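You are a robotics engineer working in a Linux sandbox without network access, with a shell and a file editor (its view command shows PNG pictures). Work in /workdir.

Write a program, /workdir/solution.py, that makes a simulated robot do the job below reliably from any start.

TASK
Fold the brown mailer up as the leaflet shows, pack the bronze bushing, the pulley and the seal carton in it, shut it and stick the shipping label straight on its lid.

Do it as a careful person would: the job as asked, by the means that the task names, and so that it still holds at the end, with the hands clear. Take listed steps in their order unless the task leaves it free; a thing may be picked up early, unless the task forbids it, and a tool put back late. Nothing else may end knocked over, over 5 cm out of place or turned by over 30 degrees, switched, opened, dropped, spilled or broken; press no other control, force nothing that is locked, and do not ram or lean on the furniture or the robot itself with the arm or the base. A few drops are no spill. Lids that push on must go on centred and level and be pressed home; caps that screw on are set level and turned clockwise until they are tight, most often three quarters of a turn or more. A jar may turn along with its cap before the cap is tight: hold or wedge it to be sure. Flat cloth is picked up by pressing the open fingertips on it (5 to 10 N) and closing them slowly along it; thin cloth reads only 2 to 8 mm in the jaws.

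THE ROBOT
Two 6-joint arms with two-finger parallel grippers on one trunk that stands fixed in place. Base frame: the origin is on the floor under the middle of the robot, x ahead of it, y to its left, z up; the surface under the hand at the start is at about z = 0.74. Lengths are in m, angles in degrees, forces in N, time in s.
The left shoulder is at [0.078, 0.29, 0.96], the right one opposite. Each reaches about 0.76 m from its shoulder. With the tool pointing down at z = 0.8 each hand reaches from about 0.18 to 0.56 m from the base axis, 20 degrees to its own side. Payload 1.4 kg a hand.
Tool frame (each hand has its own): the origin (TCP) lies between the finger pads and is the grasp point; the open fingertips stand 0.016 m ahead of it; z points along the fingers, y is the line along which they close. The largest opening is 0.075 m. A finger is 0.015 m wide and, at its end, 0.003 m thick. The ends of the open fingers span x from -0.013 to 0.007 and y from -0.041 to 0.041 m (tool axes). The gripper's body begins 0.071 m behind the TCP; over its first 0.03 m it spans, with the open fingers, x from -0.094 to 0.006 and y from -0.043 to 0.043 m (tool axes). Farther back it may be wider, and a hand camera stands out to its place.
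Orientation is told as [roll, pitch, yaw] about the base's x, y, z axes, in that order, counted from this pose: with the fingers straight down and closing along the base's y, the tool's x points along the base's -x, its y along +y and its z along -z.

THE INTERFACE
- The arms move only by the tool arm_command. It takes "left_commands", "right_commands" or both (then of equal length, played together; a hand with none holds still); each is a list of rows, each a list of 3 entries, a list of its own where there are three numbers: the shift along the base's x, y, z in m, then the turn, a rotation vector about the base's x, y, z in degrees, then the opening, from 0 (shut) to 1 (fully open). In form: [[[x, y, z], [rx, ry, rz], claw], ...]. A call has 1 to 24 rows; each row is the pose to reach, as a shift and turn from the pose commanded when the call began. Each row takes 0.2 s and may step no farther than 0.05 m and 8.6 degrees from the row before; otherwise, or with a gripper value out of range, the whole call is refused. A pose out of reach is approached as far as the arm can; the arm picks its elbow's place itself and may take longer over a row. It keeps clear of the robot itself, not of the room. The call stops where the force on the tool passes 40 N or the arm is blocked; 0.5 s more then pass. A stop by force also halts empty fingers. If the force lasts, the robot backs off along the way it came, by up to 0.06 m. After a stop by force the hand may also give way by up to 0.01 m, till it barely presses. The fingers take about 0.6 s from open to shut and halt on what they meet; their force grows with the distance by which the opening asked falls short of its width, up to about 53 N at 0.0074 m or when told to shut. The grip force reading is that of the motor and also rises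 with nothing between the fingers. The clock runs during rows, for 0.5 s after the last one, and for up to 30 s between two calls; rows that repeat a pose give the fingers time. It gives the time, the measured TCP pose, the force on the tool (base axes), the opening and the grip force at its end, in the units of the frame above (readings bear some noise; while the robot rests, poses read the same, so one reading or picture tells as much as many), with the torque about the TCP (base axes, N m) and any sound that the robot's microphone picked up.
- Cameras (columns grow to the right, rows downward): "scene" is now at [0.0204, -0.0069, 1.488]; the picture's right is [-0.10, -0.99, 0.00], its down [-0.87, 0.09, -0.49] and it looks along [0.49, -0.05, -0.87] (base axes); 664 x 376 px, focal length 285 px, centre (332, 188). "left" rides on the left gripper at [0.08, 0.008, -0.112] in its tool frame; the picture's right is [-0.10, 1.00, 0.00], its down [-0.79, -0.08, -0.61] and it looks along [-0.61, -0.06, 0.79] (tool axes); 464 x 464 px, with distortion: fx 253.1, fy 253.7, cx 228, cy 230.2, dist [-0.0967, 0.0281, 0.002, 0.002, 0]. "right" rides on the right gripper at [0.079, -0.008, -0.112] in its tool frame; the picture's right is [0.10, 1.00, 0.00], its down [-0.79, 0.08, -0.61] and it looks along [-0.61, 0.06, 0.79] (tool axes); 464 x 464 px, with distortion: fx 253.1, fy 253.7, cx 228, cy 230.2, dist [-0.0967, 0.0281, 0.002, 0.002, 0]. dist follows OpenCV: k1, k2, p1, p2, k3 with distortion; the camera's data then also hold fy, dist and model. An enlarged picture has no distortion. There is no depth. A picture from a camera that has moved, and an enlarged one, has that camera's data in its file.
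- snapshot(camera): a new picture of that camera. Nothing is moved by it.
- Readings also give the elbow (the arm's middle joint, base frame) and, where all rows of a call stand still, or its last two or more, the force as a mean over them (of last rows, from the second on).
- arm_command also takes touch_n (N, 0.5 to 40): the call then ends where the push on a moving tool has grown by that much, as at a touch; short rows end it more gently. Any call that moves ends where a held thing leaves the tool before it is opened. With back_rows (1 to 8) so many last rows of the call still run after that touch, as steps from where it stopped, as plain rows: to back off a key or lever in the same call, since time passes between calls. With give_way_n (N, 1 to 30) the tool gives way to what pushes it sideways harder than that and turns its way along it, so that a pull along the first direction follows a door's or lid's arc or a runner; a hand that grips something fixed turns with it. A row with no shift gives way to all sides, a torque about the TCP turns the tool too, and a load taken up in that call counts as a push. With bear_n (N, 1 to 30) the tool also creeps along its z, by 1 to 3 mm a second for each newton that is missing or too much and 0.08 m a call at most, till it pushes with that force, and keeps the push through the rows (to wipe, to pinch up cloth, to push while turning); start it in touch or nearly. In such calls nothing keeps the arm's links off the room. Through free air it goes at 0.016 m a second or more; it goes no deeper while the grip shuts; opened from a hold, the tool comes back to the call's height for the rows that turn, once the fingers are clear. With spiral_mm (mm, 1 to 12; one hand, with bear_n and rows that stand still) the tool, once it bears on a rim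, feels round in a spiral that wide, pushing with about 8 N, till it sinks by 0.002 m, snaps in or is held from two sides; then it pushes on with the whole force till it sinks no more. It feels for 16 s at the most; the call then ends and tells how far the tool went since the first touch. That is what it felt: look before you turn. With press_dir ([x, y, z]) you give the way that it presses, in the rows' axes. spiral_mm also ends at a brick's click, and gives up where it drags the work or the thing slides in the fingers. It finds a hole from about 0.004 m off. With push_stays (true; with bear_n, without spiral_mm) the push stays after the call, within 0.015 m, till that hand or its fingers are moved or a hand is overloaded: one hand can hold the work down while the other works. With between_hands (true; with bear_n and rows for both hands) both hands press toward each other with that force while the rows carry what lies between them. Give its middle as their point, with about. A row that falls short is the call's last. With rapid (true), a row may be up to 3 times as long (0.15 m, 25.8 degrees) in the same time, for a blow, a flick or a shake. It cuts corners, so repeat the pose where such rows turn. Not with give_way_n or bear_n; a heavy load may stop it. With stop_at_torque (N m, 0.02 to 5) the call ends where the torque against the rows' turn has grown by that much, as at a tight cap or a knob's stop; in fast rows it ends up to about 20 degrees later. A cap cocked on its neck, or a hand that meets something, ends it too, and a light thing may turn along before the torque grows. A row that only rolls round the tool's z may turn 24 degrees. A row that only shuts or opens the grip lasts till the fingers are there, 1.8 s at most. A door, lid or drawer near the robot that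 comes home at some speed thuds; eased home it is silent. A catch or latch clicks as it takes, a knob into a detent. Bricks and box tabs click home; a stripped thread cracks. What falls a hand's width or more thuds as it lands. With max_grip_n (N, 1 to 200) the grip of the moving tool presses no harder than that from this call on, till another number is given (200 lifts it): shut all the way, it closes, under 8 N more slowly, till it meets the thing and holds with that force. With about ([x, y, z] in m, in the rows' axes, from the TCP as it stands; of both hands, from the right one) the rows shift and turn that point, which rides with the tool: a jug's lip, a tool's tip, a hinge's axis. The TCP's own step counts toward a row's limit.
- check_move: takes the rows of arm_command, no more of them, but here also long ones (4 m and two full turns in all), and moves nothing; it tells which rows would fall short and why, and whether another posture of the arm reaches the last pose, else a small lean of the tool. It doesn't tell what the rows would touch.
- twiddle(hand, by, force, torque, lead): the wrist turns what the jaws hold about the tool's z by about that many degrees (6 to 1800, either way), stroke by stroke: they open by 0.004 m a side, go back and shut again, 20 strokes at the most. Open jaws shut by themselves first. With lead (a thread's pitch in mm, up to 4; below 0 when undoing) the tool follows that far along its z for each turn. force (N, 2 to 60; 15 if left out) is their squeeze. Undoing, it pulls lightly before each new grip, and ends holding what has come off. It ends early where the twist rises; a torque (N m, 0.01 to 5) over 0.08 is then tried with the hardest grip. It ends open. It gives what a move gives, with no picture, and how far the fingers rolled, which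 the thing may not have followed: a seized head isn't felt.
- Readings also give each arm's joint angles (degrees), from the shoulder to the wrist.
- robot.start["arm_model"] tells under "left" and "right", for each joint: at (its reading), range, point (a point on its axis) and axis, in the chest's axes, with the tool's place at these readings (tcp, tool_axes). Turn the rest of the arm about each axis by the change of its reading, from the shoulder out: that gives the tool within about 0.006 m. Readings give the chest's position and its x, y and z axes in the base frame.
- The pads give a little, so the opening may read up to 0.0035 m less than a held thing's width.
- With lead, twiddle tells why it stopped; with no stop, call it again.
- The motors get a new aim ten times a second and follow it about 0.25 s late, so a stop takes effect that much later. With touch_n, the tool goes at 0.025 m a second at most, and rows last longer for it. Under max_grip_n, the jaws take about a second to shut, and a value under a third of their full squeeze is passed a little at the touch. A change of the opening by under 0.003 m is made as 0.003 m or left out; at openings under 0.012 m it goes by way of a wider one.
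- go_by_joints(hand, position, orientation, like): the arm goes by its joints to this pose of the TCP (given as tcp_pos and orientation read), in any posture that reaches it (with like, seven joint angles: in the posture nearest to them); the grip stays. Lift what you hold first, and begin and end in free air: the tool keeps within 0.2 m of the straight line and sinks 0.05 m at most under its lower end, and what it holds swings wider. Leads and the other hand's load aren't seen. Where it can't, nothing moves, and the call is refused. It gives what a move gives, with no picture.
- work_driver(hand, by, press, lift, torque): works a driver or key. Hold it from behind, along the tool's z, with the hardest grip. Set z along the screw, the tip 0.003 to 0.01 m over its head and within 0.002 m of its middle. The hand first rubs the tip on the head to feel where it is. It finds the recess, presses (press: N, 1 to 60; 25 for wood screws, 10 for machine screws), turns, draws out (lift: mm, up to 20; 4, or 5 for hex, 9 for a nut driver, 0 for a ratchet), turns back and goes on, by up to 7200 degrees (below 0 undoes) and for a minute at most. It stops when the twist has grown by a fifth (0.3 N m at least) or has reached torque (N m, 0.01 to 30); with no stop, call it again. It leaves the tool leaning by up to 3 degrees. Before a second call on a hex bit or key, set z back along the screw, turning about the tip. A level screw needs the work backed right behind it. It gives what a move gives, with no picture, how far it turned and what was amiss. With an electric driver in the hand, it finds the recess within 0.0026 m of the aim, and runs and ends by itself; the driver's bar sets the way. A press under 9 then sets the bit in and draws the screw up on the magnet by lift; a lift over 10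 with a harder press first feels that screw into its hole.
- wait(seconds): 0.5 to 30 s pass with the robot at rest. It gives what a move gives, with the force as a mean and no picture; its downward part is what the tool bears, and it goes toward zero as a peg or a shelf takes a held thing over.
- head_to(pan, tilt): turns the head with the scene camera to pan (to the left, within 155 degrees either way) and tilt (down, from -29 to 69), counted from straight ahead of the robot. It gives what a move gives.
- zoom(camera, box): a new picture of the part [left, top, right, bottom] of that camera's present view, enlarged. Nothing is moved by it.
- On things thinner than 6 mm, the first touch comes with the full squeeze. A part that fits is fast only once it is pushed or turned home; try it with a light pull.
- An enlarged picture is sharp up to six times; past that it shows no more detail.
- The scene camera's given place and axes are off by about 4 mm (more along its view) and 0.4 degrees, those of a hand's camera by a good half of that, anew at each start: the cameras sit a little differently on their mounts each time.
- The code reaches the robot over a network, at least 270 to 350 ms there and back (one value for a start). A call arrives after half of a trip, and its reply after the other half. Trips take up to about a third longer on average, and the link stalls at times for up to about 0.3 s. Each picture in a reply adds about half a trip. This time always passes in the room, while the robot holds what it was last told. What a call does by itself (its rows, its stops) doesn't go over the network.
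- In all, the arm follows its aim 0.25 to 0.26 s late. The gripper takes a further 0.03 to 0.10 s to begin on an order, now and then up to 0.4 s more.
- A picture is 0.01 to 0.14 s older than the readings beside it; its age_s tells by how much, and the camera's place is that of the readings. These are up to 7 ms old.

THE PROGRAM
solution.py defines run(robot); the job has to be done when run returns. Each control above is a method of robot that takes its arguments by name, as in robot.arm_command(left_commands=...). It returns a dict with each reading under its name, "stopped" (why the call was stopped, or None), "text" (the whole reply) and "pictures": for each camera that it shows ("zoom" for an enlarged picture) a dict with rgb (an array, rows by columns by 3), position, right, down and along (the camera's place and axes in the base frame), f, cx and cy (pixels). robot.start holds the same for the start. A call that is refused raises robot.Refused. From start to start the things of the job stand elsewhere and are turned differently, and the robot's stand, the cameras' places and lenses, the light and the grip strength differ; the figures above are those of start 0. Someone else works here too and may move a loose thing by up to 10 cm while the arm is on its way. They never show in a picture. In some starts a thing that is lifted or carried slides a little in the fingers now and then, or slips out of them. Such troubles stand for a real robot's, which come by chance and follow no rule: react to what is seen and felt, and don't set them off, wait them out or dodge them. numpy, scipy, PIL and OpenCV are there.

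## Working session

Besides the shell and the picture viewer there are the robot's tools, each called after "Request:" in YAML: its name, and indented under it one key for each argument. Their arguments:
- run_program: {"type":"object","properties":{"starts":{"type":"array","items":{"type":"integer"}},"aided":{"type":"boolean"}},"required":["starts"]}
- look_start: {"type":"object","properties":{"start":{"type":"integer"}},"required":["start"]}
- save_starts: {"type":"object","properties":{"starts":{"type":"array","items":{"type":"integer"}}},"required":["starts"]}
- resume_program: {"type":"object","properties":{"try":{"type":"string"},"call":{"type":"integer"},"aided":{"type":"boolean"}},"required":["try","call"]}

Start 0 reads:
time_s: 0.0
left_tcp_pos: [0.2992, 0.1491, 1.0104]
left_orientation: [0.3, -0.5, -0.6]
left_contact_force: [-0.7, 0.8, 0.0]
left_ft_torque: [0.0, 0.01, -0.01]
left_gripper_width: 0.075
left_gripper_force: 0.1
left_joint angles: [28.3, 10.8, 0.0, 85.7, 83.2, 90.5, 27.8]
left_elbow: [0.1212, 0.2671, 1.219]
right_tcp_pos: [0.3561, -0.1662, 0.9544]
right_orientation: [0.6, 0.1, 0.5]
right_contact_force: [-0.8, -0.4, 0.2]
right_ft_torque: [0.03, 0.02, 0.02]
right_gripper_width: 0.075
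right_gripper_force: 0.2
right_joint angles: [21.2, 20.7, 0.0, 85.8, 73.3, 89.4, 20.7]
right_elbow: [0.1661, -0.259, 1.2071]
chest position: [-0.0, -0.0, 0.96]
chest axes: [[1.0, 0.0, 0.0], [0.0, 1.0, 0.0], [0.0, 0.0, 1.0]]
head pan, tilt: [-5.9, 60.5]
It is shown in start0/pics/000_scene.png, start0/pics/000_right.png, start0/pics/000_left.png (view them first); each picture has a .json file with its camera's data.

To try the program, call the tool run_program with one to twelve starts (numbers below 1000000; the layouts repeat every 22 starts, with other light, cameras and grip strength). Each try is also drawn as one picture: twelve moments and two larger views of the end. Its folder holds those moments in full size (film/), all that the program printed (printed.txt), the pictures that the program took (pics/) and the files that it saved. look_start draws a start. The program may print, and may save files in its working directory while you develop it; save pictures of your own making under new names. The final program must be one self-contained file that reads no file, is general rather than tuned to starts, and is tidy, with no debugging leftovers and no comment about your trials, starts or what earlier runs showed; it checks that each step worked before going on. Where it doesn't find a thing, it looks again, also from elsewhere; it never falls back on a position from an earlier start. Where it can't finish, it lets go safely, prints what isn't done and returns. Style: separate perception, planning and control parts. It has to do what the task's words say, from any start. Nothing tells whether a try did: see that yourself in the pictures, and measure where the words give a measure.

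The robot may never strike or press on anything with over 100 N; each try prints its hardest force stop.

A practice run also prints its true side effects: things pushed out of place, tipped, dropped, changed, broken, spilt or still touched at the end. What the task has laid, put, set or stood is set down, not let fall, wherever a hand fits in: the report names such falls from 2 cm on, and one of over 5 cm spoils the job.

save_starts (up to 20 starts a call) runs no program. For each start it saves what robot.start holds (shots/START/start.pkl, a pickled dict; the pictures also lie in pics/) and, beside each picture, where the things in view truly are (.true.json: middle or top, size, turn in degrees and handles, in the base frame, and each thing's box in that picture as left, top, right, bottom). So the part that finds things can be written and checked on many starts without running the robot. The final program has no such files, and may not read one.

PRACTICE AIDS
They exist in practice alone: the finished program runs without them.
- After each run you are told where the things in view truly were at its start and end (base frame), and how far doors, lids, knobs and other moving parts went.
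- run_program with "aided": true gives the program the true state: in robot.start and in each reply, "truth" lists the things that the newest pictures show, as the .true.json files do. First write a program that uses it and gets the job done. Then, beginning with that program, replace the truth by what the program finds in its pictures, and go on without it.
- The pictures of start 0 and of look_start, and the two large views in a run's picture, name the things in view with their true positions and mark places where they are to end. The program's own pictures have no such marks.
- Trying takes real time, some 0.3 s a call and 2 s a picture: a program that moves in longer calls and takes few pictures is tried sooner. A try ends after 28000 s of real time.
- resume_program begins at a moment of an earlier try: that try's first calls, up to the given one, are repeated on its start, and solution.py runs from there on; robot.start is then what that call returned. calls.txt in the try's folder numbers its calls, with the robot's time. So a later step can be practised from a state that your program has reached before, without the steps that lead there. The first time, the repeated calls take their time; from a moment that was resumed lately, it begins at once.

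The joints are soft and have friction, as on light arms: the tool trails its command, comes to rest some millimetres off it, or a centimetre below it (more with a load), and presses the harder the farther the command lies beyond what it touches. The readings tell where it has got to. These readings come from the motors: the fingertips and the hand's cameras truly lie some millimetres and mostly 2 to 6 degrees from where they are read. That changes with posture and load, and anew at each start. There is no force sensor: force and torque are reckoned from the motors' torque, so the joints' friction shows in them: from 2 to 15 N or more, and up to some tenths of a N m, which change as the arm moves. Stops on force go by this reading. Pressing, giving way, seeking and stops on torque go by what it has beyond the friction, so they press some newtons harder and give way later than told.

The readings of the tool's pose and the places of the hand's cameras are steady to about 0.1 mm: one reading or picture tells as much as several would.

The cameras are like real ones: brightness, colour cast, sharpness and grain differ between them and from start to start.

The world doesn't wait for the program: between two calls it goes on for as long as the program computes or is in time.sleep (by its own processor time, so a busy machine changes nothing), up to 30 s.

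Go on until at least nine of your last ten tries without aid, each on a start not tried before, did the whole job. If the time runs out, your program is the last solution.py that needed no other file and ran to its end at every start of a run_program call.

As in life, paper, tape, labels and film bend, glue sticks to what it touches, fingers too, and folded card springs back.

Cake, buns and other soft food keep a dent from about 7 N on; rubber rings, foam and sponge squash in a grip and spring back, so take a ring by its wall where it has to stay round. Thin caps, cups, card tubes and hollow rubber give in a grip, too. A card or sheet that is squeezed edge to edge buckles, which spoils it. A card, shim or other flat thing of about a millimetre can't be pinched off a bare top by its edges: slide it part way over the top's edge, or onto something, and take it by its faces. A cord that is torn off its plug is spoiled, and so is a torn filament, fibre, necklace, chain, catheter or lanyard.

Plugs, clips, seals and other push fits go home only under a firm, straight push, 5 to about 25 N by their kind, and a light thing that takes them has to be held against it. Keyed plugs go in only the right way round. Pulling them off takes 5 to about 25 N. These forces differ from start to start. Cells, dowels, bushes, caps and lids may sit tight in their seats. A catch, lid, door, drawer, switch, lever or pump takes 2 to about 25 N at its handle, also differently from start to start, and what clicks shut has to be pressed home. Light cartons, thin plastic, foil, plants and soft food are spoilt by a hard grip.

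```bash
cd /workdir && ls -laR . | head -50 && cat start0/pics/*.json; nproc; free -g; python3 -V
```

```text
.:
total 16
drwxr-xr-x  4 agent agent 4096 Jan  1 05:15 .
drwxr-xr-x 22 root  root  4096 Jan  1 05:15 ..
drwxr-xr-x  2 agent agent 4096 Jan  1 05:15 pics
drwxr-xr-x  3 agent agent 4096 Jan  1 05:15 start0

./pics:
total 8
drwxr-xr-x 2 agent agent 4096 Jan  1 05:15 .
drwxr-xr-x 4 agent agent 4096 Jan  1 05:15 ..

./start0:
total 12
drwxr-xr-x 3 agent agent 4096 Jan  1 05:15 .
drwxr-xr-x 4 agent agent 4096 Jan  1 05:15 ..
drwxr-xr-x 2 agent agent 4096 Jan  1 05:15 pics

./start0/pics:
total 956
drwxr-xr-x 2 agent agent   4096 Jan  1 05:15 .
drwxr-xr-x 3 agent agent   4096 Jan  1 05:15 ..
-rw-r--r-- 1 agent agent    272 Jan  1  1970 000_left.json
-rw-r--r-- 1 agent agent 276339 Jan  1  1970 000_left.png
-rw-r--r-- 1 agent agent    273 Jan  1  1970 000_right.json
-rw-r--r-- 1 agent agent 310340 Jan  1  1970 000_right.png
-rw-r--r-- 1 agent agent    199 Jan  1  1970 000_scene.json
-rw-r--r-- 1 agent agent 366316 Jan  1  1970 000_scene.png
{"position": [0.2191, 0.158, 1.121], "right": [0.1064, 0.9943, 0.0061], "down": [0.7801, -0.0873, 0.6195], "along": [0.6165, -0.0611, -0.785], "f": 253.1, "cx": 228.0, "cy": 230.2, "fy": 253.7, "dist": [-0.0967, 0.0281, 0.002, 0.002, 0], "model": "radial", "age_s": 0.023}{"position": [0.2769, -0.1752, 1.066], "right": [-0.1087, 0.994, 0.0109], "down": [0.7866, 0.0793, 0.6123], "along": [0.6078, 0.0751, -0.7906], "f": 253.1, "cx": 228.0, "cy": 230.2, "fy": 253.7, "dist": [-0.0967, 0.0281, 0.002, 0.002, 0], "model": "radial", "age_s": 0.038}{"position": [0.0204, -0.0069, 1.488], "right": [-0.1032, -0.9947, 0.0], "down": [-0.8653, 0.0898, -0.4932], "along": [0.4905, -0.0509, -0.8699], "f": 284.9, "cx": 332.0, "cy": 188.0, "age_s": 0.039}2
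               total        used        free      shared  buff/cache   available
Mem:               3           0           3           0           0           3
Swap:              0           0           0
Python 3.13.15
```

View /workdir/start0/pics/000_scene.png

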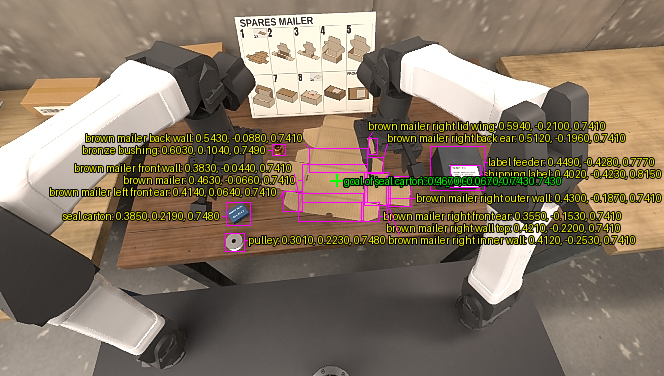

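View /workdir/start0/pics/000_left.png

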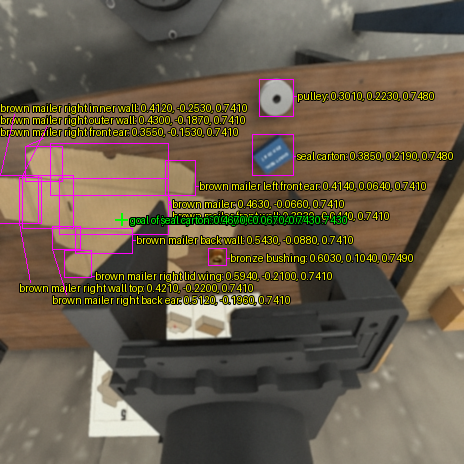

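View /workdir/start0/pics/000_right.png

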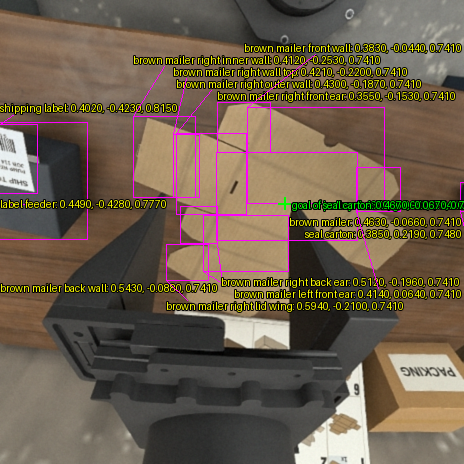

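Request:
save_starts:
  starts: [0,1,2,3,4,5,6,7,8,9,10,11,12,13,14,15,16,17,18,19]

```text
shots/0: start.pkl, pics/000_scene.true.json, pics/000_right.true.json, pics/000_left.true.json
shots/1: start.pkl, pics/000_scene.true.json, pics/000_right.true.json, pics/000_left.true.json
shots/2: start.pkl, pics/000_scene.true.json, pics/000_right.true.json, pics/000_left.true.json
shots/3: start.pkl, pics/000_scene.true.json, pics/000_right.true.json, pics/000_left.true.json
shots/4: start.pkl, pics/000_scene.true.json, pics/000_right.true.json, pics/000_left.true.json
shots/5: start.pkl, pics/000_scene.true.json, pics/000_right.true.json, pics/000_left.true.json
shots/6: start.pkl, pics/000_scene.true.json, pics/000_right.true.json, pics/000_left.true.json
shots/7: start.pkl, pics/000_scene.true.json, pics/000_right.true.json, pics/000_left.true.json
shots/8: start.pkl, pics/000_scene.true.json, pics/000_right.true.json, pics/000_left.true.json
shots/9: start.pkl, pics/000_scene.true.json, pics/000_right.true.json, pics/000_left.true.json
shots/10: start.pkl, pics/000_scene.true.json, pics/000_right.true.json, pics/000_left.true.json
shots/11: start.pkl, pics/000_scene.true.json, pics/000_right.true.json, pics/000_left.true.json
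shots/12: start.pkl, pics/000_scene.true.json, pics/000_right.true.json, pics/000_left.true.json
shots/13: start.pkl, pics/000_scene.true.json, pics/000_right.true.json, pics/000_left.true.json
shots/14: start.pkl, pics/000_scene.true.json, pics/000_right.true.json, pics/000_left.true.json
shots/15: start.pkl, pics/000_scene.true.json, pics/000_right.true.json, pics/000_left.true.json
shots/16: start.pkl, pics/000_scene.true.json, pics/000_right.true.json, pics/000_left.true.json
shots/17: start.pkl, pics/000_scene.true.json, pics/000_right.true.json, pics/000_left.true.json
shots/18: start.pkl, pics/000_scene.true.json, pics/000_right.true.json, pics/000_left.true.json
shots/19: start.pkl, pics/000_scene.true.json, pics/000_right.true.json, pics/000_left.true.json
```

```bash
cd /workdir && ls shots/0 shots/0/pics; cat shots/0/pics/000_scene.true.json; echo; python3 -c "
import pickle
d=pickle.load(open('shots/0/start.pkl','rb'))
for k,v in d.items():
    if k=='pictures':
        for c,p in v.items(): print(c,{a:(b if a!='rgb' else b.shape) for a,b in p.items()})
    else: print(k,':',v)
"
```

```text
shots/0:
pics
start.pkl

shots/0/pics:
000_left.json
000_left.png
000_left.true.json
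000_right.json
000_right.png
000_right.true.json
000_scene.json
000_scene.png
000_scene.true.json
{"time_s": 0.0, "things": [{"name": "brown mailer", "centre": [0.463, -0.066, 0.741], "size": [0.186, 0.103, 0.003], "yaw": -105.0, "tilt": 0, "foot_top_z": [0.74, 0.743], "box": [302, 164, 367, 202]}, {"name": "bronze bushing", "centre": [0.603, 0.104, 0.749], "size": [0.039, 0.039, 0.018], "yaw": 174.0, "tilt": 0, "foot_top_z": [0.74, 0.758], "box": [272, 144, 285, 155]}, {"name": "brown mailer inside", "top": [0.467, -0.067, 0.743], "size": [0.142, 0.076], "yaw": -105.0}, {"name": "pulley", "centre": [0.301, 0.223, 0.748], "size": [0.042, 0.042, 0.017], "yaw": 62.0, "tilt": 0, "foot_top_z": [0.74, 0.757], "box": [225, 233, 244, 251]}, {"name": "seal carton", "centre": [0.385, 0.219, 0.748], "size": [0.05, 0.04, 0.017], "yaw": -57.0, "tilt": 0, "foot_top_z": [0.74, 0.757], "box": [226, 202, 250, 225]}, {"name": "shipping label", "centre": [0.402, -0.423, 0.815], "size": [0.076, 0.07, 0.0], "yaw": -96.0, "tilt": 0, "foot_top_z": [0.815, 0.816], "box": [450, 165, 480, 187]}, {"name": "brown mailer right front ear", "centre": [0.355, -0.153, 0.741], "handles": [[0.354, -0.17, 0.741]], "moves": "turns", "axis": [-0.96, 0.26, 0.0], "pivot": [0.359, -0.131, 0.741], "now": -0.0, "shut_open": [90.0, 0.0], "box": [361, 202, 379, 221]}, {"name": "brown mailer right outer wall", "centre": [0.43, -0.187, 0.741], "moves": "turns", "axis": [-0.96, 0.26, 0.0], "pivot": [0.439, -0.156, 0.741], "now": -0.0, "shut_open": [90.0, 0.0], "box": [364, 172, 388, 205]}, {"name": "brown mailer right wall top", "centre": [0.421, -0.22, 0.741], "moves": "turns", "axis": [-0.96, 0.26, 0.0], "pivot": [0.422, -0.217, 0.741], "now": -0.0, "shut_open": [90.0, 0.0], "box": [386, 176, 390, 204]}, {"name": "brown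 mailer right inner wall", "centre": [0.412, -0.253, 0.741], "handles": [[0.406, -0.276, 0.741]], "moves": "turns", "axis": [-0.96, 0.26, 0.0], "pivot": [0.42, -0.223, 0.741], "now": -0.0, "shut_open": [90.0, 0.0], "box": [388, 176, 411, 206]}, {"name": "brown mailer front wall", "centre": [0.383, -0.044, 0.741], "moves": "turns", "axis": [0.26, 0.96, 0.0], "pivot": [0.414, -0.052, 0.741], "now": 0.0, "shut_open": [90.0, 0.0], "box": [298, 193, 363, 221]}, {"name": "brown mailer right back ear", "centre": [0.512, -0.196, 0.741], "handles": [[0.504, -0.211, 0.741]], "moves": "turns", "axis": [-0.96, 0.26, 0.0], "pivot": [0.52, -0.175, 0.741], "now": 0.0, "shut_open": [90.0, 0.0], "box": [367, 157, 383, 173]}, {"name": "brown mailer back wall", "centre": [0.543, -0.088, 0.741], "moves": "turns", "axis": [-0.26, -0.96, 0.0], "pivot": [0.513, -0.079, 0.741], "now": -0.0, "shut_open": [90.0, 0.0], "box": [309, 148, 367, 172]}, {"name": "brown mailer left front ear", "centre": [0.414, 0.064, 0.741], "handles": [[0.422, 0.079, 0.741]], "moves": "turns", "axis": [0.96, -0.26, 0.0], "pivot": [0.406, 0.043, 0.741], "now": -0.0, "shut_open": [90.0, 0.0], "box": [283, 191, 302, 211]}, {"name": "brown mailer right lid wing", "centre": [0.594, -0.21, 0.741], "handles": [[0.598, -0.235, 0.741]], "moves": "turns", "axis": [-0.96, 0.26, 0.0], "pivot": [0.599, -0.188, 0.741], "now": 0.0, "shut_open": [90.0, 0.0], "box": [368, 138, 377, 154]}, {"name": "label feeder", "centre": [0.449, -0.428, 0.777], "size": [0.12, 0.118, 0.075], "yaw": -96.0, "tilt": 0, "foot_top_z": [0.74, 0.815], "box": [430, 146, 484, 190]}]}
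stopped : None
text : time_s: 0.0
left_tcp_pos: [0.2992, 0.1491, 1.0104]
left_orientation: [0.3, -0.5, -0.6]
left_contact_force: [-0.7, 0.8, 0.0]
left_ft_torque: [0.0, 0.01, -0.01]
left_gripper_width: 0.075
left_gripper_force: 0.1
left_joint angles: [28.3, 10.8, 0.0, 85.7, 83.2, 90.5, 27.8]
left_elbow: [0.1212, 0.2671, 1.219]
right_tcp_pos: [0.3561, -0.1662, 0.9544]
right_orientation: [0.6, 0.1, 0.5]
right_contact_force: [-0.8, -0.4, 0.2]
right_ft_torque: [0.03, 0.02, 0.02]
right_gripper_width: 0.075
right_gripper_force: 0.2
right_joint angles: [21.2, 20.7, 0.0, 85.8, 73.3, 89.4, 20.7]
right_elbow: [0.1661, -0.259, 1.2071]
chest position: [-0.0, -0.0, 0.96]
chest axes: [[1.0, 0.0, 0.0], [0.0, 1.0, 0.0], [0.0, 0.0, 1.0]]
head pan, tilt: [-5.9, 60.5]
time_s : 0.0
left_tcp_pos : [0.2992, 0.1491, 1.0104]
left_orientation : [0.3, -0.5, -0.6]
left_contact_force : [-0.7, 0.8, 0.0]
left_ft_torque : [0.0, 0.01, -0.01]
left_gripper_width : 0.075
left_gripper_force : 0.1
left_joint angles : [28.3, 10.8, 0.0, 85.7, 83.2, 90.5, 27.8]
left_elbow : [0.1212, 0.2671, 1.219]
right_tcp_pos : [0.3561, -0.1662, 0.9544]
right_orientation : [0.6, 0.1, 0.5]
right_contact_force : [-0.8, -0.4, 0.2]
right_ft_torque : [0.03, 0.02, 0.02]
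right_gripper_width : 0.075
right_gripper_force : 0.2
right_joint angles : [21.2, 20.7, 0.0, 85.8, 73.3, 89.4, 20.7]
right_elbow : [0.1661, -0.259, 1.2071]
chest position : [-0.0, -0.0, 0.96]
chest axes : [[1.0, 0.0, 0.0], [0.0, 1.0, 0.0], [0.0, 0.0, 1.0]]
head pan, tilt : [-5.9, 60.5]
scene {'position': array([ 0.0204, -0.0069,  1.488 ]), 'right': array([-0.1032, -0.9947,  0.    ]), 'down': array([-0.8653,  0.0898, -0.4932]), 'along': array([ 0.4905, -0.0509, -0.8699]), 'f': 284.9, 'cx': 332.0, 'cy': 188.0, 'age_s': 0.039, 'rgb': (376, 664, 3)}
right {'position': array([ 0.2769, -0.1752,  1.066 ]), 'right': array([-0.1087,  0.994 ,  0.0109]), 'down': array([0.7866, 0.0793, 0.6123]), 'along': array([ 0.6078,  0.0751, -0.7906]), 'f': 253.1, 'cx': 228.0, 'cy': 230.2, 'fy': 253.7, 'dist': array([-0.0967,  0.0281,  0.002 ,  0.002 ,  0.    ]), 'model': 'radial', 'age_s': 0.038, 'rgb': (464, 464, 3)}
left {'position': array([0.2191, 0.158 , 1.121 ]), 'right': array([0.1064, 0.9943, 0.0061]), 'down': array([ 0.7801, -0.0873,  0.6195]), 'along': array([ 0.6165, -0.0611, -0.785 ]), 'f': 253.1, 'cx': 228.0, 'cy': 230.2, 'fy': 253.7, 'dist': array([-0.0967,  0.0281,  0.002 ,  0.002 ,  0.    ]), 'model': 'radial', 'age_s': 0.023, 'rgb': (464, 464, 3)}
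arm_model : {'left': {'at': [28.34, 10.84, 0.0, 85.65, 83.21, 90.49, 27.76], 'range': [[-148.0, 173.0], [-88.0, 118.0], [0.0, 0.0], [2.0, 175.0], [-88.0, 88.0], [2.0, 178.0], [-118.0, 118.0]], 'point': [[0.06, 0.3, -0.0409], [0.0776, 0.2905, 0.0], [0.0776, 0.2905, 0.0], [0.1213, 0.2669, 0.2593], [0.3415, 0.1481, 0.2912], [0.3766, 0.1292, 0.2174], [0.3422, 0.1481, 0.1819]], 'axis': [[0.0, 0.0, -1.0], [0.4748, 0.8801, 0.0], [0.0, 0.0, 0.0], [0.4748, 0.8801, 0.0], [0.4748, 0.8801, 0.0], [0.8801, -0.4748, 0.005], [-0.0085, -0.0051, 1.0]], 'slides': [False, False, False, False, False, False, False], 'tcp': [0.2993, 0.1493, 0.0505], 'tool_axes': [[-0.9999, 0.0103, -0.0084], [0.0102, 0.9999, 0.0052], [0.0085, 0.0051, -1.0]]}, 'right': {'at': [21.24, 20.71, 0.0, 85.84, 73.33, 89.38, 20.7], 'range': [[-148.0, 173.0], [-88.0, 118.0], [0.0, 0.0], [2.0, 175.0], [-88.0, 88.0], [2.0, 178.0], [-118.0, 118.0]], 'point': [[0.06, -0.3, -0.0409], [0.0786, -0.2927, 0.0], [0.0786, -0.2927, 0.0], [0.1657, -0.2589, 0.2469], [0.4005, -0.1676, 0.2346], [0.4374, -0.1533, 0.1607], [0.4006, -0.1672, 0.1253]], 'axis': [[0.0, 0.0, 1.0], [-0.3624, 0.932, 0.0], [0.0, 0.0, 0.0], [-0.3624, 0.932, 0.0], [-0.3624, 0.932, 0.0], [-0.932, -0.3624, -0.002], [-0.0021, 0.0108, -0.9999]], 'slides': [False, False, False, False, False, False, False], 'tcp': [0.3563, -0.1662, -0.0056], 'tool_axes': [[-1.0, -0.0095, 0.002], [-0.0095, 0.9999, 0.0108], [-0.0021, 0.0108, -0.9999]]}}
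```

Request:
save_starts:
  starts: [20,21]

```text
shots/20: start.pkl, pics/000_scene.true.json, pics/000_right.true.json, pics/000_left.true.json
shots/21: start.pkl, pics/000_scene.true.json, pics/000_right.true.json, pics/000_left.true.json
```

```bash
cd /workdir && mkdir -p tmp && python3 -c "
import pickle,cv2,numpy as np
ims=[]
for s in range(22):
    d=pickle.load(open(f'shots/{s}/start.pkl','rb'))
    im=d['pictures']['scene']['rgb'][:,:,::-1].copy()
    cv2.putText(im,str(s),(5,30),0,1,(0,255,255),2)
    ims.append(im)
    print(im.shape)
for k in range(0,22,6):
    sub=ims[k:k+6]
    while len(sub)<6: sub.append(np.zeros_like(ims[0]))
    cv2.imwrite(f'tmp/m{k}.png',np.vstack([np.hstack(sub[i:i+2]) for i in (0,2,4)]))
"
```

```text
(376, 664, 3)
(376, 664, 3)
(376, 664, 3)
(376, 664, 3)
(376, 664, 3)
(376, 664, 3)
(376, 664, 3)
(376, 664, 3)
(376, 664, 3)
(376, 664, 3)
(376, 664, 3)
(376, 664, 3)
(376, 664, 3)
(376, 664, 3)
(376, 664, 3)
(376, 664, 3)
(376, 664, 3)
(376, 664, 3)
(376, 664, 3)
(376, 664, 3)
(376, 664, 3)
(376, 664, 3)
```

View /workdir/tmp/m0.png

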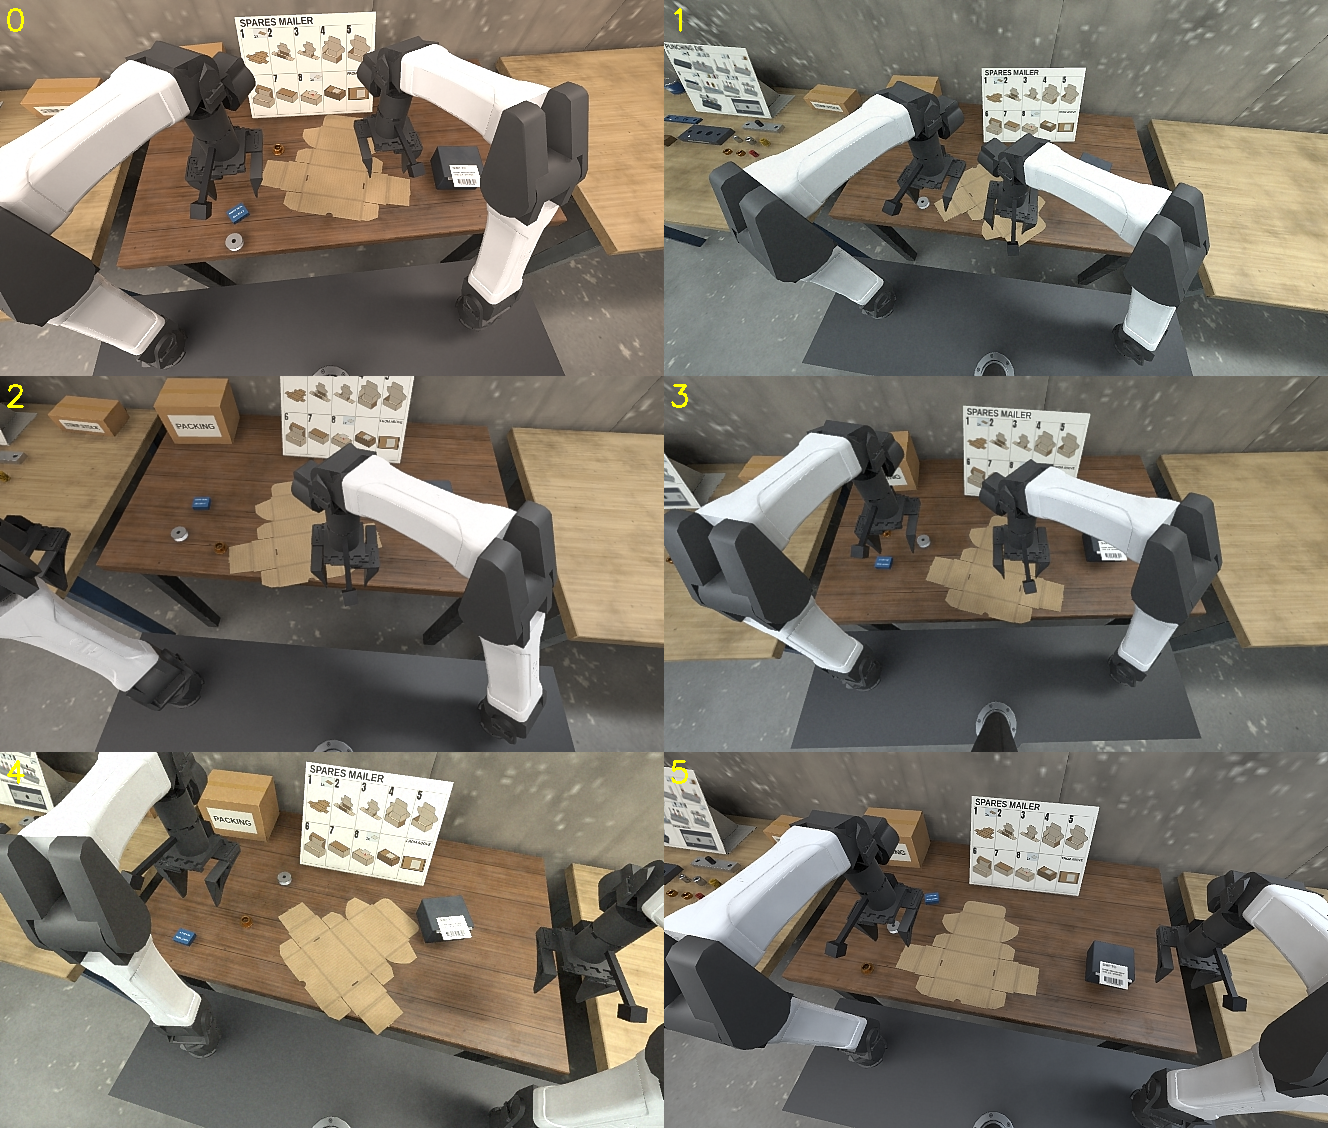

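```bash
cd /workdir && python3 -c "
import json,pickle
for s in range(22):
    T={}
    for c in ('scene','left','right'):
        for t in json.load(open(f'shots/{s}/pics/000_{c}.true.json'))['things']: T[t['name']]=t
    d=pickle.load(open(f'shots/{s}/start.pkl','rb'))
    def f(n):
        t=T.get(n)
        if not t: return n[:6]+' --'
        return f\"{n[:6]} {t['centre']} {t['yaw']:.0f} {t['size']}\"
    print(s,f('brown mailer'),'|',f('shipping label'),'|',f('label feeder'))
    print('   ',f('bronze bushing'),'|',f('pulley'),'|',f('seal carton'))
    print('   ',d['left_tcp_pos'],d['right_tcp_pos'],d['head pan, tilt'],d['pictures']['scene']['position'],d['pictures']['scene']['f'],d['chest position'],[n for n in T if not n.startswith('brown') and n not in('shipping label','label feeder','bronze bushing','pulley','seal carton')])
"
cat > solution.py <<'E'
def run(robot):
    r=robot.zoom(camera='scene',box=[230,5,385,125])
    for b in ([236,25,296,75],[280,22,340,72],[320,20,380,70],[240,68,300,118],[285,66,345,116],[320,64,380,114],[420,135,495,200]):
        robot.zoom(camera='scene',box=b)
E
```

```text
0 brown  [0.463, -0.066, 0.741] -105 [0.186, 0.103, 0.003] | shippi [0.402, -0.423, 0.815] -96 [0.076, 0.07, 0.0] | label  [0.449, -0.428, 0.777] -96 [0.12, 0.118, 0.075]
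    bronze [0.603, 0.104, 0.749] 174 [0.039, 0.039, 0.018] | pulley [0.301, 0.223, 0.748] 62 [0.042, 0.042, 0.017] | seal c [0.385, 0.219, 0.748] -57 [0.05, 0.04, 0.017]
    [0.2992, 0.1491, 1.0104] [0.3561, -0.1662, 0.9544] [-5.9, 60.5] [ 0.0204 -0.0069  1.488 ] 284.9 [-0.0, -0.0, 0.96] []
1 brown  [0.532, 0.1, 0.741] 131 [0.186, 0.103, 0.003] | shippi [0.575, -0.277, 0.815] -113 [0.076, 0.07, 0.0] | label  --
    bronze [0.402, 0.443, 0.749] -126 [0.039, 0.039, 0.018] | pulley [0.413, 0.337, 0.748] 26 [0.042, 0.042, 0.017] | seal c [0.616, 0.275, 0.748] -121 [0.05, 0.04, 0.017]
    [0.2717, 0.1911, 1.0252] [0.2688, -0.0043, 0.955] [7.6, 56.5] [0.0246 0.0095 1.4927] 224.6 [-0.0, -0.0, 0.9598] []
2 brown  [0.478, 0.126, 0.741] -74 [0.186, 0.103, 0.003] | shippi [0.601, -0.25, 0.815] -85 [0.076, 0.07, 0.0] | label  --
    bronze [0.454, 0.378, 0.749] 12 [0.039, 0.039, 0.018] | pulley [0.49, 0.513, 0.748] -51 [0.042, 0.042, 0.017] | seal c [0.612, 0.481, 0.748] -83 [0.05, 0.04, 0.017]
    [0.2176, 0.6092, 0.9558] [0.2686, 0.0125, 0.9551] [5.1, 61.6] [0.0192 0.0058 1.4867] 293.1 [-0.0001, 0.0002, 0.9599] []
3 brown  [0.338, -0.002, 0.741] -105 [0.186, 0.103, 0.003] | shippi [0.408, -0.379, 0.815] -92 [0.076, 0.07, 0.0] | label  --
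    bronze [0.548, 0.393, 0.749] -131 [0.039, 0.039, 0.018] | pulley [0.503, 0.249, 0.748] -151 [0.042, 0.042, 0.017] | seal c [0.418, 0.375, 0.748] 86 [0.05, 0.04, 0.017]
    [0.3228, 0.226, 0.9946] [0.2669, -0.057, 0.954] [-1.2, 62.6] [ 1.8200e-02 -1.3000e-03  1.4855e+00] 246.7 [0.0001, 0.0001, 0.9601] []
4 brown  [0.361, 0.098, 0.741] -127 [0.186, 0.103, 0.003] | shippi [0.507, -0.196, 0.815] -69 [0.076, 0.07, 0.0] | label  [0.551, -0.179, 0.777] -69 [0.12, 0.118, 0.075]
    bronze [0.416, 0.391, 0.749] 8 [0.039, 0.039, 0.018] | pulley [0.605, 0.334, 0.748] 37 [0.042, 0.042, 0.017] | seal c [0.317, 0.54, 0.748] 86 [0.05, 0.04, 0.017]
    [0.2965, 0.3693, 1.0267] [0.3112, -0.3624, 0.9508] [14.9, 60.2] [0.0187 0.0173 1.4882] 293.5 [-0.0, -0.0001, 0.96] []
5 brown  [0.353, 0.16, 0.741] -91 [0.186, 0.103, 0.003] | shippi [0.375, -0.267, 0.815] -94 [0.076, 0.07, 0.0] | label  [0.423, -0.27, 0.777] -94 [0.12, 0.118, 0.075]
    bronze [0.293, 0.471, 0.749] 61 [0.039, 0.039, 0.018] | pulley [0.457, 0.446, 0.748] 45 [0.042, 0.042, 0.017] | seal c [0.604, 0.357, 0.748] 109 [0.05, 0.04, 0.017]
    [0.2715, 0.2892, 1.0105] [0.3144, -0.3496, 0.9524] [10.5, 58.2] [0.0221 0.0127 1.4906] 259.3 [0.0001, 0.0001, 0.9599] []
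6 brown  [0.545, 0.021, 0.741] 80 [0.186, 0.103, 0.003] | shippi [0.448, -0.389, 0.815] -59 [0.076, 0.07, 0.0] | label  --
    bronze [0.336, 0.26, 0.749] -6 [0.039, 0.039, 0.018] | pulley [0.624, 0.361, 0.748] 3 [0.042, 0.042, 0.017] | seal c [0.437, 0.252, 0.748] 59 [0.05, 0.04, 0.017]
    [0.3514, 0.183, 0.9534] [0.3138, -0.1076, 0.954] [1.3, 54.3] [0.0275 0.0016 1.4955] 297.7 [-0.0, -0.0002, 0.9601] []
7 brown  [0.376, -0.055, 0.742] -75 [0.186, 0.103, 0.003] | shippi [0.365, -0.341, 0.815] -98 [0.076, 0.07, 0.0] | label  --
    bronze [0.508, 0.3, 0.749] -97 [0.039, 0.039, 0.018] | pulley [0.475, 0.395, 0.748] 72 [0.042, 0.042, 0.017] | seal c [0.588, 0.158, 0.748] 143 [0.05, 0.04, 0.017]
    [0.2431, 0.4847, 1.0024] [0.321, -0.0812, 0.9547] [-3.7, 61.1] [ 0.0199 -0.0043  1.4873] 295.2 [0.0, -0.0002, 0.96] []
8 brown  [0.4, 0.042, 0.741] -87 [0.186, 0.103, 0.003] | shippi [0.414, -0.281, 0.815] -88 [0.076, 0.07, 0.0] | label  --
    bronze [0.482, 0.263, 0.749] 91 [0.039, 0.039, 0.018] | pulley [0.33, 0.369, 0.748] -67 [0.042, 0.042, 0.017] | seal c [0.436, 0.342, 0.748] 1 [0.05, 0.04, 0.017]
    [0.2928, 0.2665, 0.9526] [0.2669, -0.0589, 1.0055] [3.0, 61.6] [0.0192 0.0035 1.4866] 301.0 [0.0001, 0.0001, 0.96] []
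9 brown  [0.39, -0.023, 0.741] -106 [0.186, 0.103, 0.003] | shippi [0.584, -0.354, 0.815] -116 [0.076, 0.07, 0.0] | label  --
    bronze [0.387, 0.231, 0.749] 57 [0.039, 0.039, 0.018] | pulley [0.388, 0.328, 0.748] -35 [0.042, 0.042, 0.017] | seal c [0.594, 0.126, 0.748] -97 [0.05, 0.04, 0.017]
    [0.3414, 0.2021, 0.9539] [0.3063, -0.127, 0.955] [3.1, 59.5] [0.0217 0.0037 1.4891] 297.0 [-0.0001, -0.0001, 0.9599] []
10 brown  [0.492, 0.094, 0.741] -76 [0.186, 0.103, 0.003] | shippi -- | label  --
    bronze [0.465, 0.484, 0.749] 74 [0.039, 0.039, 0.018] | pulley [0.456, 0.389, 0.748] -90 [0.042, 0.042, 0.017] | seal c [0.572, 0.316, 0.748] 110 [0.05, 0.04, 0.017]
    [0.2381, 0.6018, 0.955] [0.2692, -0.021, 0.9549] [10.8, 58.6] [0.0216 0.0129 1.4901] 283.3 [0.0, -0.0, 0.9599] []
11 brown  [0.482, 0.039, 0.741] 132 [0.186, 0.103, 0.003] | shippi [0.448, -0.339, 0.815] -124 [0.076, 0.07, 0.0] | label  --
    bronze [0.516, 0.287, 0.749] 23 [0.039, 0.039, 0.018] | pulley [0.554, 0.414, 0.748] 35 [0.042, 0.042, 0.017] | seal c [0.586, 0.19, 0.748] 10 [0.05, 0.04, 0.017]
    [0.3162, 0.2388, 1.0274] [0.3179, -0.0977, 0.9538] [-7.0, 56.5] [ 0.0247 -0.0086  1.4927] 279.7 [-0.0001, -0.0, 0.9601] []
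12 brown  [0.36, -0.035, 0.741] 145 [0.186, 0.103, 0.003] | shippi [0.379, -0.43, 0.815] -58 [0.076, 0.07, 0.0] | label  --
    bronze [0.378, 0.181, 0.749] 32 [0.039, 0.039, 0.018] | pulley [0.43, 0.25, 0.748] -78 [0.042, 0.042, 0.017] | seal c [0.493, 0.11, 0.748] 172 [0.05, 0.04, 0.017]
    [0.3114, 0.1115, 0.9551] [0.3172, -0.1004, 0.9539] [-15.4, 62.9] [ 0.0155 -0.0169  1.4852] 312.8 [-0.0002, 0.0002, 0.96] []
13 brown  [0.472, -0.017, 0.741] -102 [0.186, 0.103, 0.003] | shippi [0.499, -0.423, 0.815] -94 [0.076, 0.07, 0.0] | label  [0.547, -0.426, 0.777] -94 [0.12, 0.118, 0.075]
    bronze [0.622, 0.335, 0.749] 112 [0.039, 0.039, 0.018] | pulley [0.439, 0.241, 0.748] 146 [0.042, 0.042, 0.017] | seal c [0.596, 0.231, 0.748] -82 [0.05, 0.04, 0.017]
    [0.2486, 0.4822, 1.0179] [0.276, -0.4425, 0.9869] [7.7, 44.8] [0.0356 0.011  1.5084] 234.5 [0.0, -0.0, 0.96] []
14 brown  [0.425, -0.04, 0.741] -87 [0.186, 0.103, 0.003] | shippi [0.513, -0.358, 0.815] -93 [0.076, 0.07, 0.0] | label  [0.561, -0.361, 0.777] -93 [0.12, 0.118, 0.075]
    bronze [0.616, 0.253, 0.749] 130 [0.039, 0.039, 0.018] | pulley [0.391, 0.333, 0.748] -80 [0.042, 0.042, 0.017] | seal c [0.477, 0.256, 0.748] 62 [0.05, 0.04, 0.017]
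    [0.2447, 0.4858, 0.9924] [0.2796, -0.4395, 0.9949] [3.0, 56.7] [0.0249 0.0038 1.4925] 288.1 [-0.0, -0.0002, 0.9599] []
15 brown  [0.461, 0.135, 0.741] -95 [0.186, 0.103, 0.003] | shippi [0.412, -0.253, 0.815] -114 [0.076, 0.07, 0.0] | label  --
    bronze [0.581, 0.303, 0.749] 83 [0.039, 0.039, 0.018] | pulley [0.745, 0.274, 0.748] 18 [0.042, 0.042, 0.017] | seal c [0.511, 0.436, 0.748] -37 [0.05, 0.04, 0.017]
    [0.3426, 0.2996, 0.9538] [0.2709, -0.0035, 0.9541] [-10.4, 58.5] [ 0.0219 -0.0124  1.4903] 253.2 [0.0, -0.0001, 0.9601] []
16 brown  [0.431, 0.008, 0.741] -136 [0.186, 0.103, 0.003] | shippi [0.607, -0.302, 0.815] -93 [0.076, 0.07, 0.0] | label  --
    bronze [0.496, 0.224, 0.749] -100 [0.039, 0.039, 0.018] | pulley [0.417, 0.299, 0.748] -156 [0.042, 0.042, 0.017] | seal c [0.623, 0.241, 0.748] -107 [0.05, 0.04, 0.017]
    [0.2759, 0.1902, 1.0189] [0.2802, -0.4312, 1.0005] [-14.7, 54.0] [ 0.0255 -0.0187  1.4958] 255.9 [0.0, 0.0001, 0.96] []
17 brown  [0.355, 0.072, 0.741] -90 [0.186, 0.103, 0.003] | shippi [0.571, -0.268, 0.815] -58 [0.076, 0.07, 0.0] | label  --
    bronze [0.327, 0.325, 0.749] 34 [0.039, 0.039, 0.018] | pulley [0.621, 0.294, 0.748] -5 [0.042, 0.042, 0.017] | seal c [0.551, 0.303, 0.748] -72 [0.05, 0.04, 0.017]
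    [0.2136, 0.5131, 0.9737] [0.2683, -0.0507, 0.9536] [16.3, 56.0] [0.0228 0.0202 1.4934] 226.6 [-0.0001, 0.0, 0.96] []
18 brown  [0.447, 0.017, 0.741] -79 [0.186, 0.103, 0.003] | shippi [0.589, -0.223, 0.815] -109 [0.076, 0.07, 0.0] | label  --
    bronze [0.427, 0.408, 0.749] 124 [0.039, 0.039, 0.018] | pulley [0.53, 0.365, 0.748] 5 [0.042, 0.042, 0.017] | seal c [0.561, 0.281, 0.748] -6 [0.05, 0.04, 0.017]
    [0.3451, 0.3133, 0.954] [0.2934, -0.4066, 0.9505] [4.8, 56.7] [0.0246 0.0059 1.4924] 295.9 [0.0, -0.0002, 0.96] []
19 brown  [0.489, 0.12, 0.741] 126 [0.186, 0.103, 0.003] | shippi [0.601, -0.137, 0.815] -124 [0.076, 0.07, 0.0] | label  --
    bronze [0.366, 0.439, 0.749] -31 [0.039, 0.039, 0.018] | pulley [0.501, 0.417, 0.748] 103 [0.042, 0.042, 0.017] | seal c [0.691, 0.348, 0.748] -111 [0.05, 0.04, 0.017]
    [0.2919, 0.268, 1.0003] [0.269, 0.0092, 0.9543] [5.5, 58.3] [0.0229 0.0067 1.4905] 228.0 [-0.0, 0.0001, 0.96] []
20 brown  [0.454, -0.016, 0.741] -51 [0.186, 0.103, 0.003] | shippi [0.477, -0.384, 0.815] -94 [0.076, 0.07, 0.0] | label  --
    bronze [0.544, 0.217, 0.749] 82 [0.039, 0.039, 0.018] | pulley [0.547, 0.333, 0.748] -159 [0.042, 0.042, 0.017] | seal c [0.429, 0.252, 0.748] 4 [0.05, 0.04, 0.017]
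    [0.2439, 0.483, 0.9721] [0.2511, -0.1005, 1.0181] [-0.4, 59.2] [ 2.2100e-02 -5.0000e-04  1.4894e+00] 291.0 [-0.0001, 0.0, 0.9599] []
21 brown  [0.494, -0.153, 0.741] 26 [0.186, 0.103, 0.003] | shippi [0.389, -0.375, 0.815] -84 [0.076, 0.07, 0.0] | label  [0.436, -0.37, 0.777] -84 [0.12, 0.118, 0.075]
    bronze [0.506, 0.258, 0.749] 156 [0.039, 0.039, 0.018] | pulley [0.532, 0.158, 0.748] 57 [0.042, 0.042, 0.017] | seal c [0.312, 0.337, 0.748] 2 [0.05, 0.04, 0.017]
    [0.2597, 0.0811, 0.9849] [0.353, -0.174, 0.9542] [-12.9, 68.6] [ 0.0092 -0.0127  1.4792] 224.1 [0.0, -0.0002, 0.96] []
```

Request:
look_start:
  start: 5

```text
time_s: 0.0
left_tcp_pos: [0.2715, 0.2892, 1.0105]
left_orientation: [0.6, -0.1, -0.3]
left_contact_force: [0.2, 0.8, -0.5]
left_ft_torque: [0.02, 0.0, -0.01]
left_gripper_width: 0.075
left_gripper_force: 0.1
left_joint angles: [2.8, -3.4, 0.0, 100.9, 82.3, 90.6, 2.5]
left_elbow: [0.064, 0.3002, 1.224]
right_tcp_pos: [0.3144, -0.3496, 0.9524]
right_orientation: [-0.3, 1.0, -0.6]
right_contact_force: [0.9, 0.2, 0.0]
right_ft_torque: [0.02, -0.03, -0.02]
right_gripper_width: 0.075
right_gripper_force: 0.0
right_joint angles: [-9.3, 7.9, 0.0, 102.6, 70.5, 90.5, -8.7]
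right_elbow: [0.1151, -0.3089, 1.2221]
chest position: [0.0001, 0.0001, 0.9599]
chest axes: [[1.0, 0.0004, 0.0], [-0.0004, 1.0, 0.0], [0.0, 0.0, 1.0]]
head pan, tilt: [10.5, 58.2]
pictures: runs/003_start5/pics/000_scene.png, runs/003_start5/pics/000_right.png, runs/003_start5/pics/000_left.png
```

```bash
cd /workdir && python3 -c "
import json,pickle,numpy as np
for s in range(22):
    T={}
    for c in ('scene','left','right'):
        for t in json.load(open(f'shots/{s}/pics/000_{c}.true.json'))['things']: T[t['name']]=t
    m=T['brown mailer'];c=np.array(m['centre']);a=np.radians(m['yaw'])
    R=np.array([[np.cos(a),np.sin(a),0],[-np.sin(a),np.cos(a),0],[0,0,1]])
    print(s,m['yaw'],[(n[13:],np.round(R@(np.array(t['pivot'])-c),3).tolist()[:2]) for n,t in T.items() if 'pivot' in t and n[13:] in ('front wall','back wall','lid')])
" 
python3 -c "
import json,pickle,numpy as np,collections
A=collections.defaultdict(list)
for s in range(22):
    T={}
    for c in ('scene','left','right'):
        for t in json.load(open(f'/workdir/shots/{s}/pics/000_{c}.true.json'))['things']: T[t['name']]=t
    m=T['brown mailer'];c=np.array(m['centre']);a=np.radians(m['yaw'])
    R=np.array([[np.cos(a),np.sin(a),0],[-np.sin(a),np.cos(a),0],[0,0,1]])
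    for n,t in T.items():
        if 'pivot' in t:
            h=t.get('handles',[t['centre']])[0]
            A[n].append(np.r_[R@(np.array(t['pivot'])-c),R@(np.array(t['centre'])-c),R@(np.array(h)-c),R@np.array(t['axis']),t['now'],t['shut_open']])
        if n.endswith('inside'): A[n].append(np.r_[R@(np.array(t['top'])-c),t['size']])
np.set_printoptions(suppress=True,linewidth=200,precision=4)
for n,v in sorted(A.items()):
    v=np.array(v);print(n,len(v));print('   ',np.median(v,0),np.abs(v-np.median(v,0)).max())
"
```

```text
0 -105.0 [('front wall', [-0.001, -0.051]), ('back wall', [-0.0, 0.052])]
1 131.0 [('lid', [-0.001, 0.115]), ('back wall', [-0.0, 0.052])]
2 -74.0 [('front wall', [0.001, -0.051]), ('back wall', [0.0, 0.052])]
3 -105.0 [('front wall', [-0.001, -0.052]), ('back wall', [-0.0, 0.052])]
4 -127.0 [('front wall', [0.001, -0.052])]
5 -91.0 [('front wall', [-0.001, -0.052]), ('back wall', [0.0, 0.051])]
6 80.0 [('lid', [0.0, 0.115]), ('back wall', [0.0, 0.052])]
7 -75.0 [('front wall', [0.001, -0.052]), ('back wall', [0.0, 0.052])]
8 -87.0 [('front wall', [0.0, -0.052])]
9 -106.0 [('front wall', [0.0, -0.051])]
10 -76.0 [('front wall', [0.001, -0.052]), ('back wall', [0.0, 0.051])]
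11 132.0 [('lid', [0.0, 0.114]), ('back wall', [0.0, 0.051])]
12 145.0 [('back wall', [-0.0, 0.052]), ('lid', [0.0, 0.115]), ('front wall', [0.0, -0.051])]
13 -102.0 []
14 -87.0 []
15 -95.0 [('front wall', [-0.001, -0.051])]
16 -136.0 [('front wall', [0.001, -0.051])]
17 -90.0 [('front wall', [0.001, -0.052]), ('back wall', [0.0, 0.051])]
18 -79.0 [('front wall', [0.0, -0.052])]
19 126.0 [('lid', [-0.001, 0.114]), ('back wall', [-0.0, 0.052])]
20 -51.0 [('front wall', [-0.001, -0.052]), ('back wall', [0.0, 0.051])]
21 26.0 [('back wall', [0.001, 0.052]), ('lid', [0.0, 0.114])]
brown mailer back wall 14
    [ 0.0001  0.0517  0.      0.0003  0.083   0.      0.0003  0.083   0.      1.0001  0.0005  0.      0.     90.      0.    ] 0.011883164627651684
brown mailer front wall 15
    [ 0.0003 -0.0517  0.      0.0003 -0.083   0.      0.0003 -0.083   0.     -1.0002 -0.0001  0.      0.     90.      0.    ] 0.009246380134806153
brown mailer inside 22
    [0.     0.0041 0.002  0.142  0.076 ] 0.0010000000000000009
brown mailer left back ear 11
    [-0.0898  0.0837  0.     -0.1126  0.0816  0.     -0.1293  0.0774  0.     -0.0012  1.0018  0.      0.     90.      0.    ] 0.012586342278379228
brown mailer left front ear 15
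    [-0.0896 -0.0836  0.     -0.112  -0.0815  0.     -0.1294 -0.078   0.     -0.0001  1.0002  0.      0.     90.      0.    ] 0.009246380134806146
brown mailer left inner wall 12
    [-0.1628 -0.0002  0.     -0.1938 -0.0002  0.     -0.2169 -0.0001  0.     -0.0016  1.0017  0.      0.     90.      0.    ] 0.007729590843155332
brown mailer left lid wing 7
    [-0.0824  0.1629  0.     -0.1051  0.1642  0.     -0.1281  0.1743  0.     -0.0012  1.0002  0.      0.     90.      0.    ] 0.012586342278379228
brown mailer left outer wall 14
    [-0.093  -0.0001  0.     -0.125  -0.0005  0.     -0.125  -0.0005  0.     -0.0016  1.0017  0.      0.     90.      0.    ] 0.007729590843155332
brown mailer left wall top 14
    [-0.1562  0.0001  0.     -0.1596  0.0001  0.     -0.1596  0.0001  0.     -0.0016  1.0017  0.      0.     90.      0.    ] 0.007729590843155332
brown mailer lid 6
    [ 0.0001  0.1146  0.     -0.0002  0.1645  0.     -0.0002  0.1645  0.      1.0004  0.0023  0.      0.     90.      0.    ] 0.013687362397787492
brown mailer right back ear 13
    [ 0.0902  0.0839  0.      0.1129  0.0815  0.      0.1295  0.078   0.      0.0012 -1.      0.      0.     90.      0.    ] 0.012586342278379228
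brown mailer right front ear 16
    [ 0.09   -0.0838  0.      0.1123 -0.0819  0.      0.1292 -0.0781  0.     -0.0006 -1.0007  0.      0.     90.      0.    ] 0.010805040509542266
brown mailer right inner wall 18
    [ 0.1631  0.0002  0.      0.1938  0.0001  0.      0.2174  0.0003  0.      0.0007 -1.0001  0.      0.     90.      0.    ] 0.012089121865047322
brown mailer right lid wing 9
    [ 0.082   0.163   0.      0.105   0.1644  0.      0.128   0.1741  0.      0.0023 -1.      0.      0.     90.      0.    ] 0.013643082447326553
brown mailer right outer wall 17
    [ 0.0935  0.0001  0.      0.1251 -0.0004  0.      0.1251 -0.0004  0.     -0.     -1.0012  0.      0.     90.      0.    ] 0.011439015160033036
brown mailer right wall top 19
    [ 0.1563 -0.      0.      0.1601 -0.0002  0.      0.1601 -0.0002  0.      0.0001 -1.0002  0.      0.     90.      0.    ] 0.01152525624574575
brown mailer tuck flap 5
    [-0.0002  0.2142  0.      0.      0.2417  0.     -0.0005  0.2621  0.      1.0018  0.0012  0.      0.     90.      0.    ] 0.01258634227837925
```

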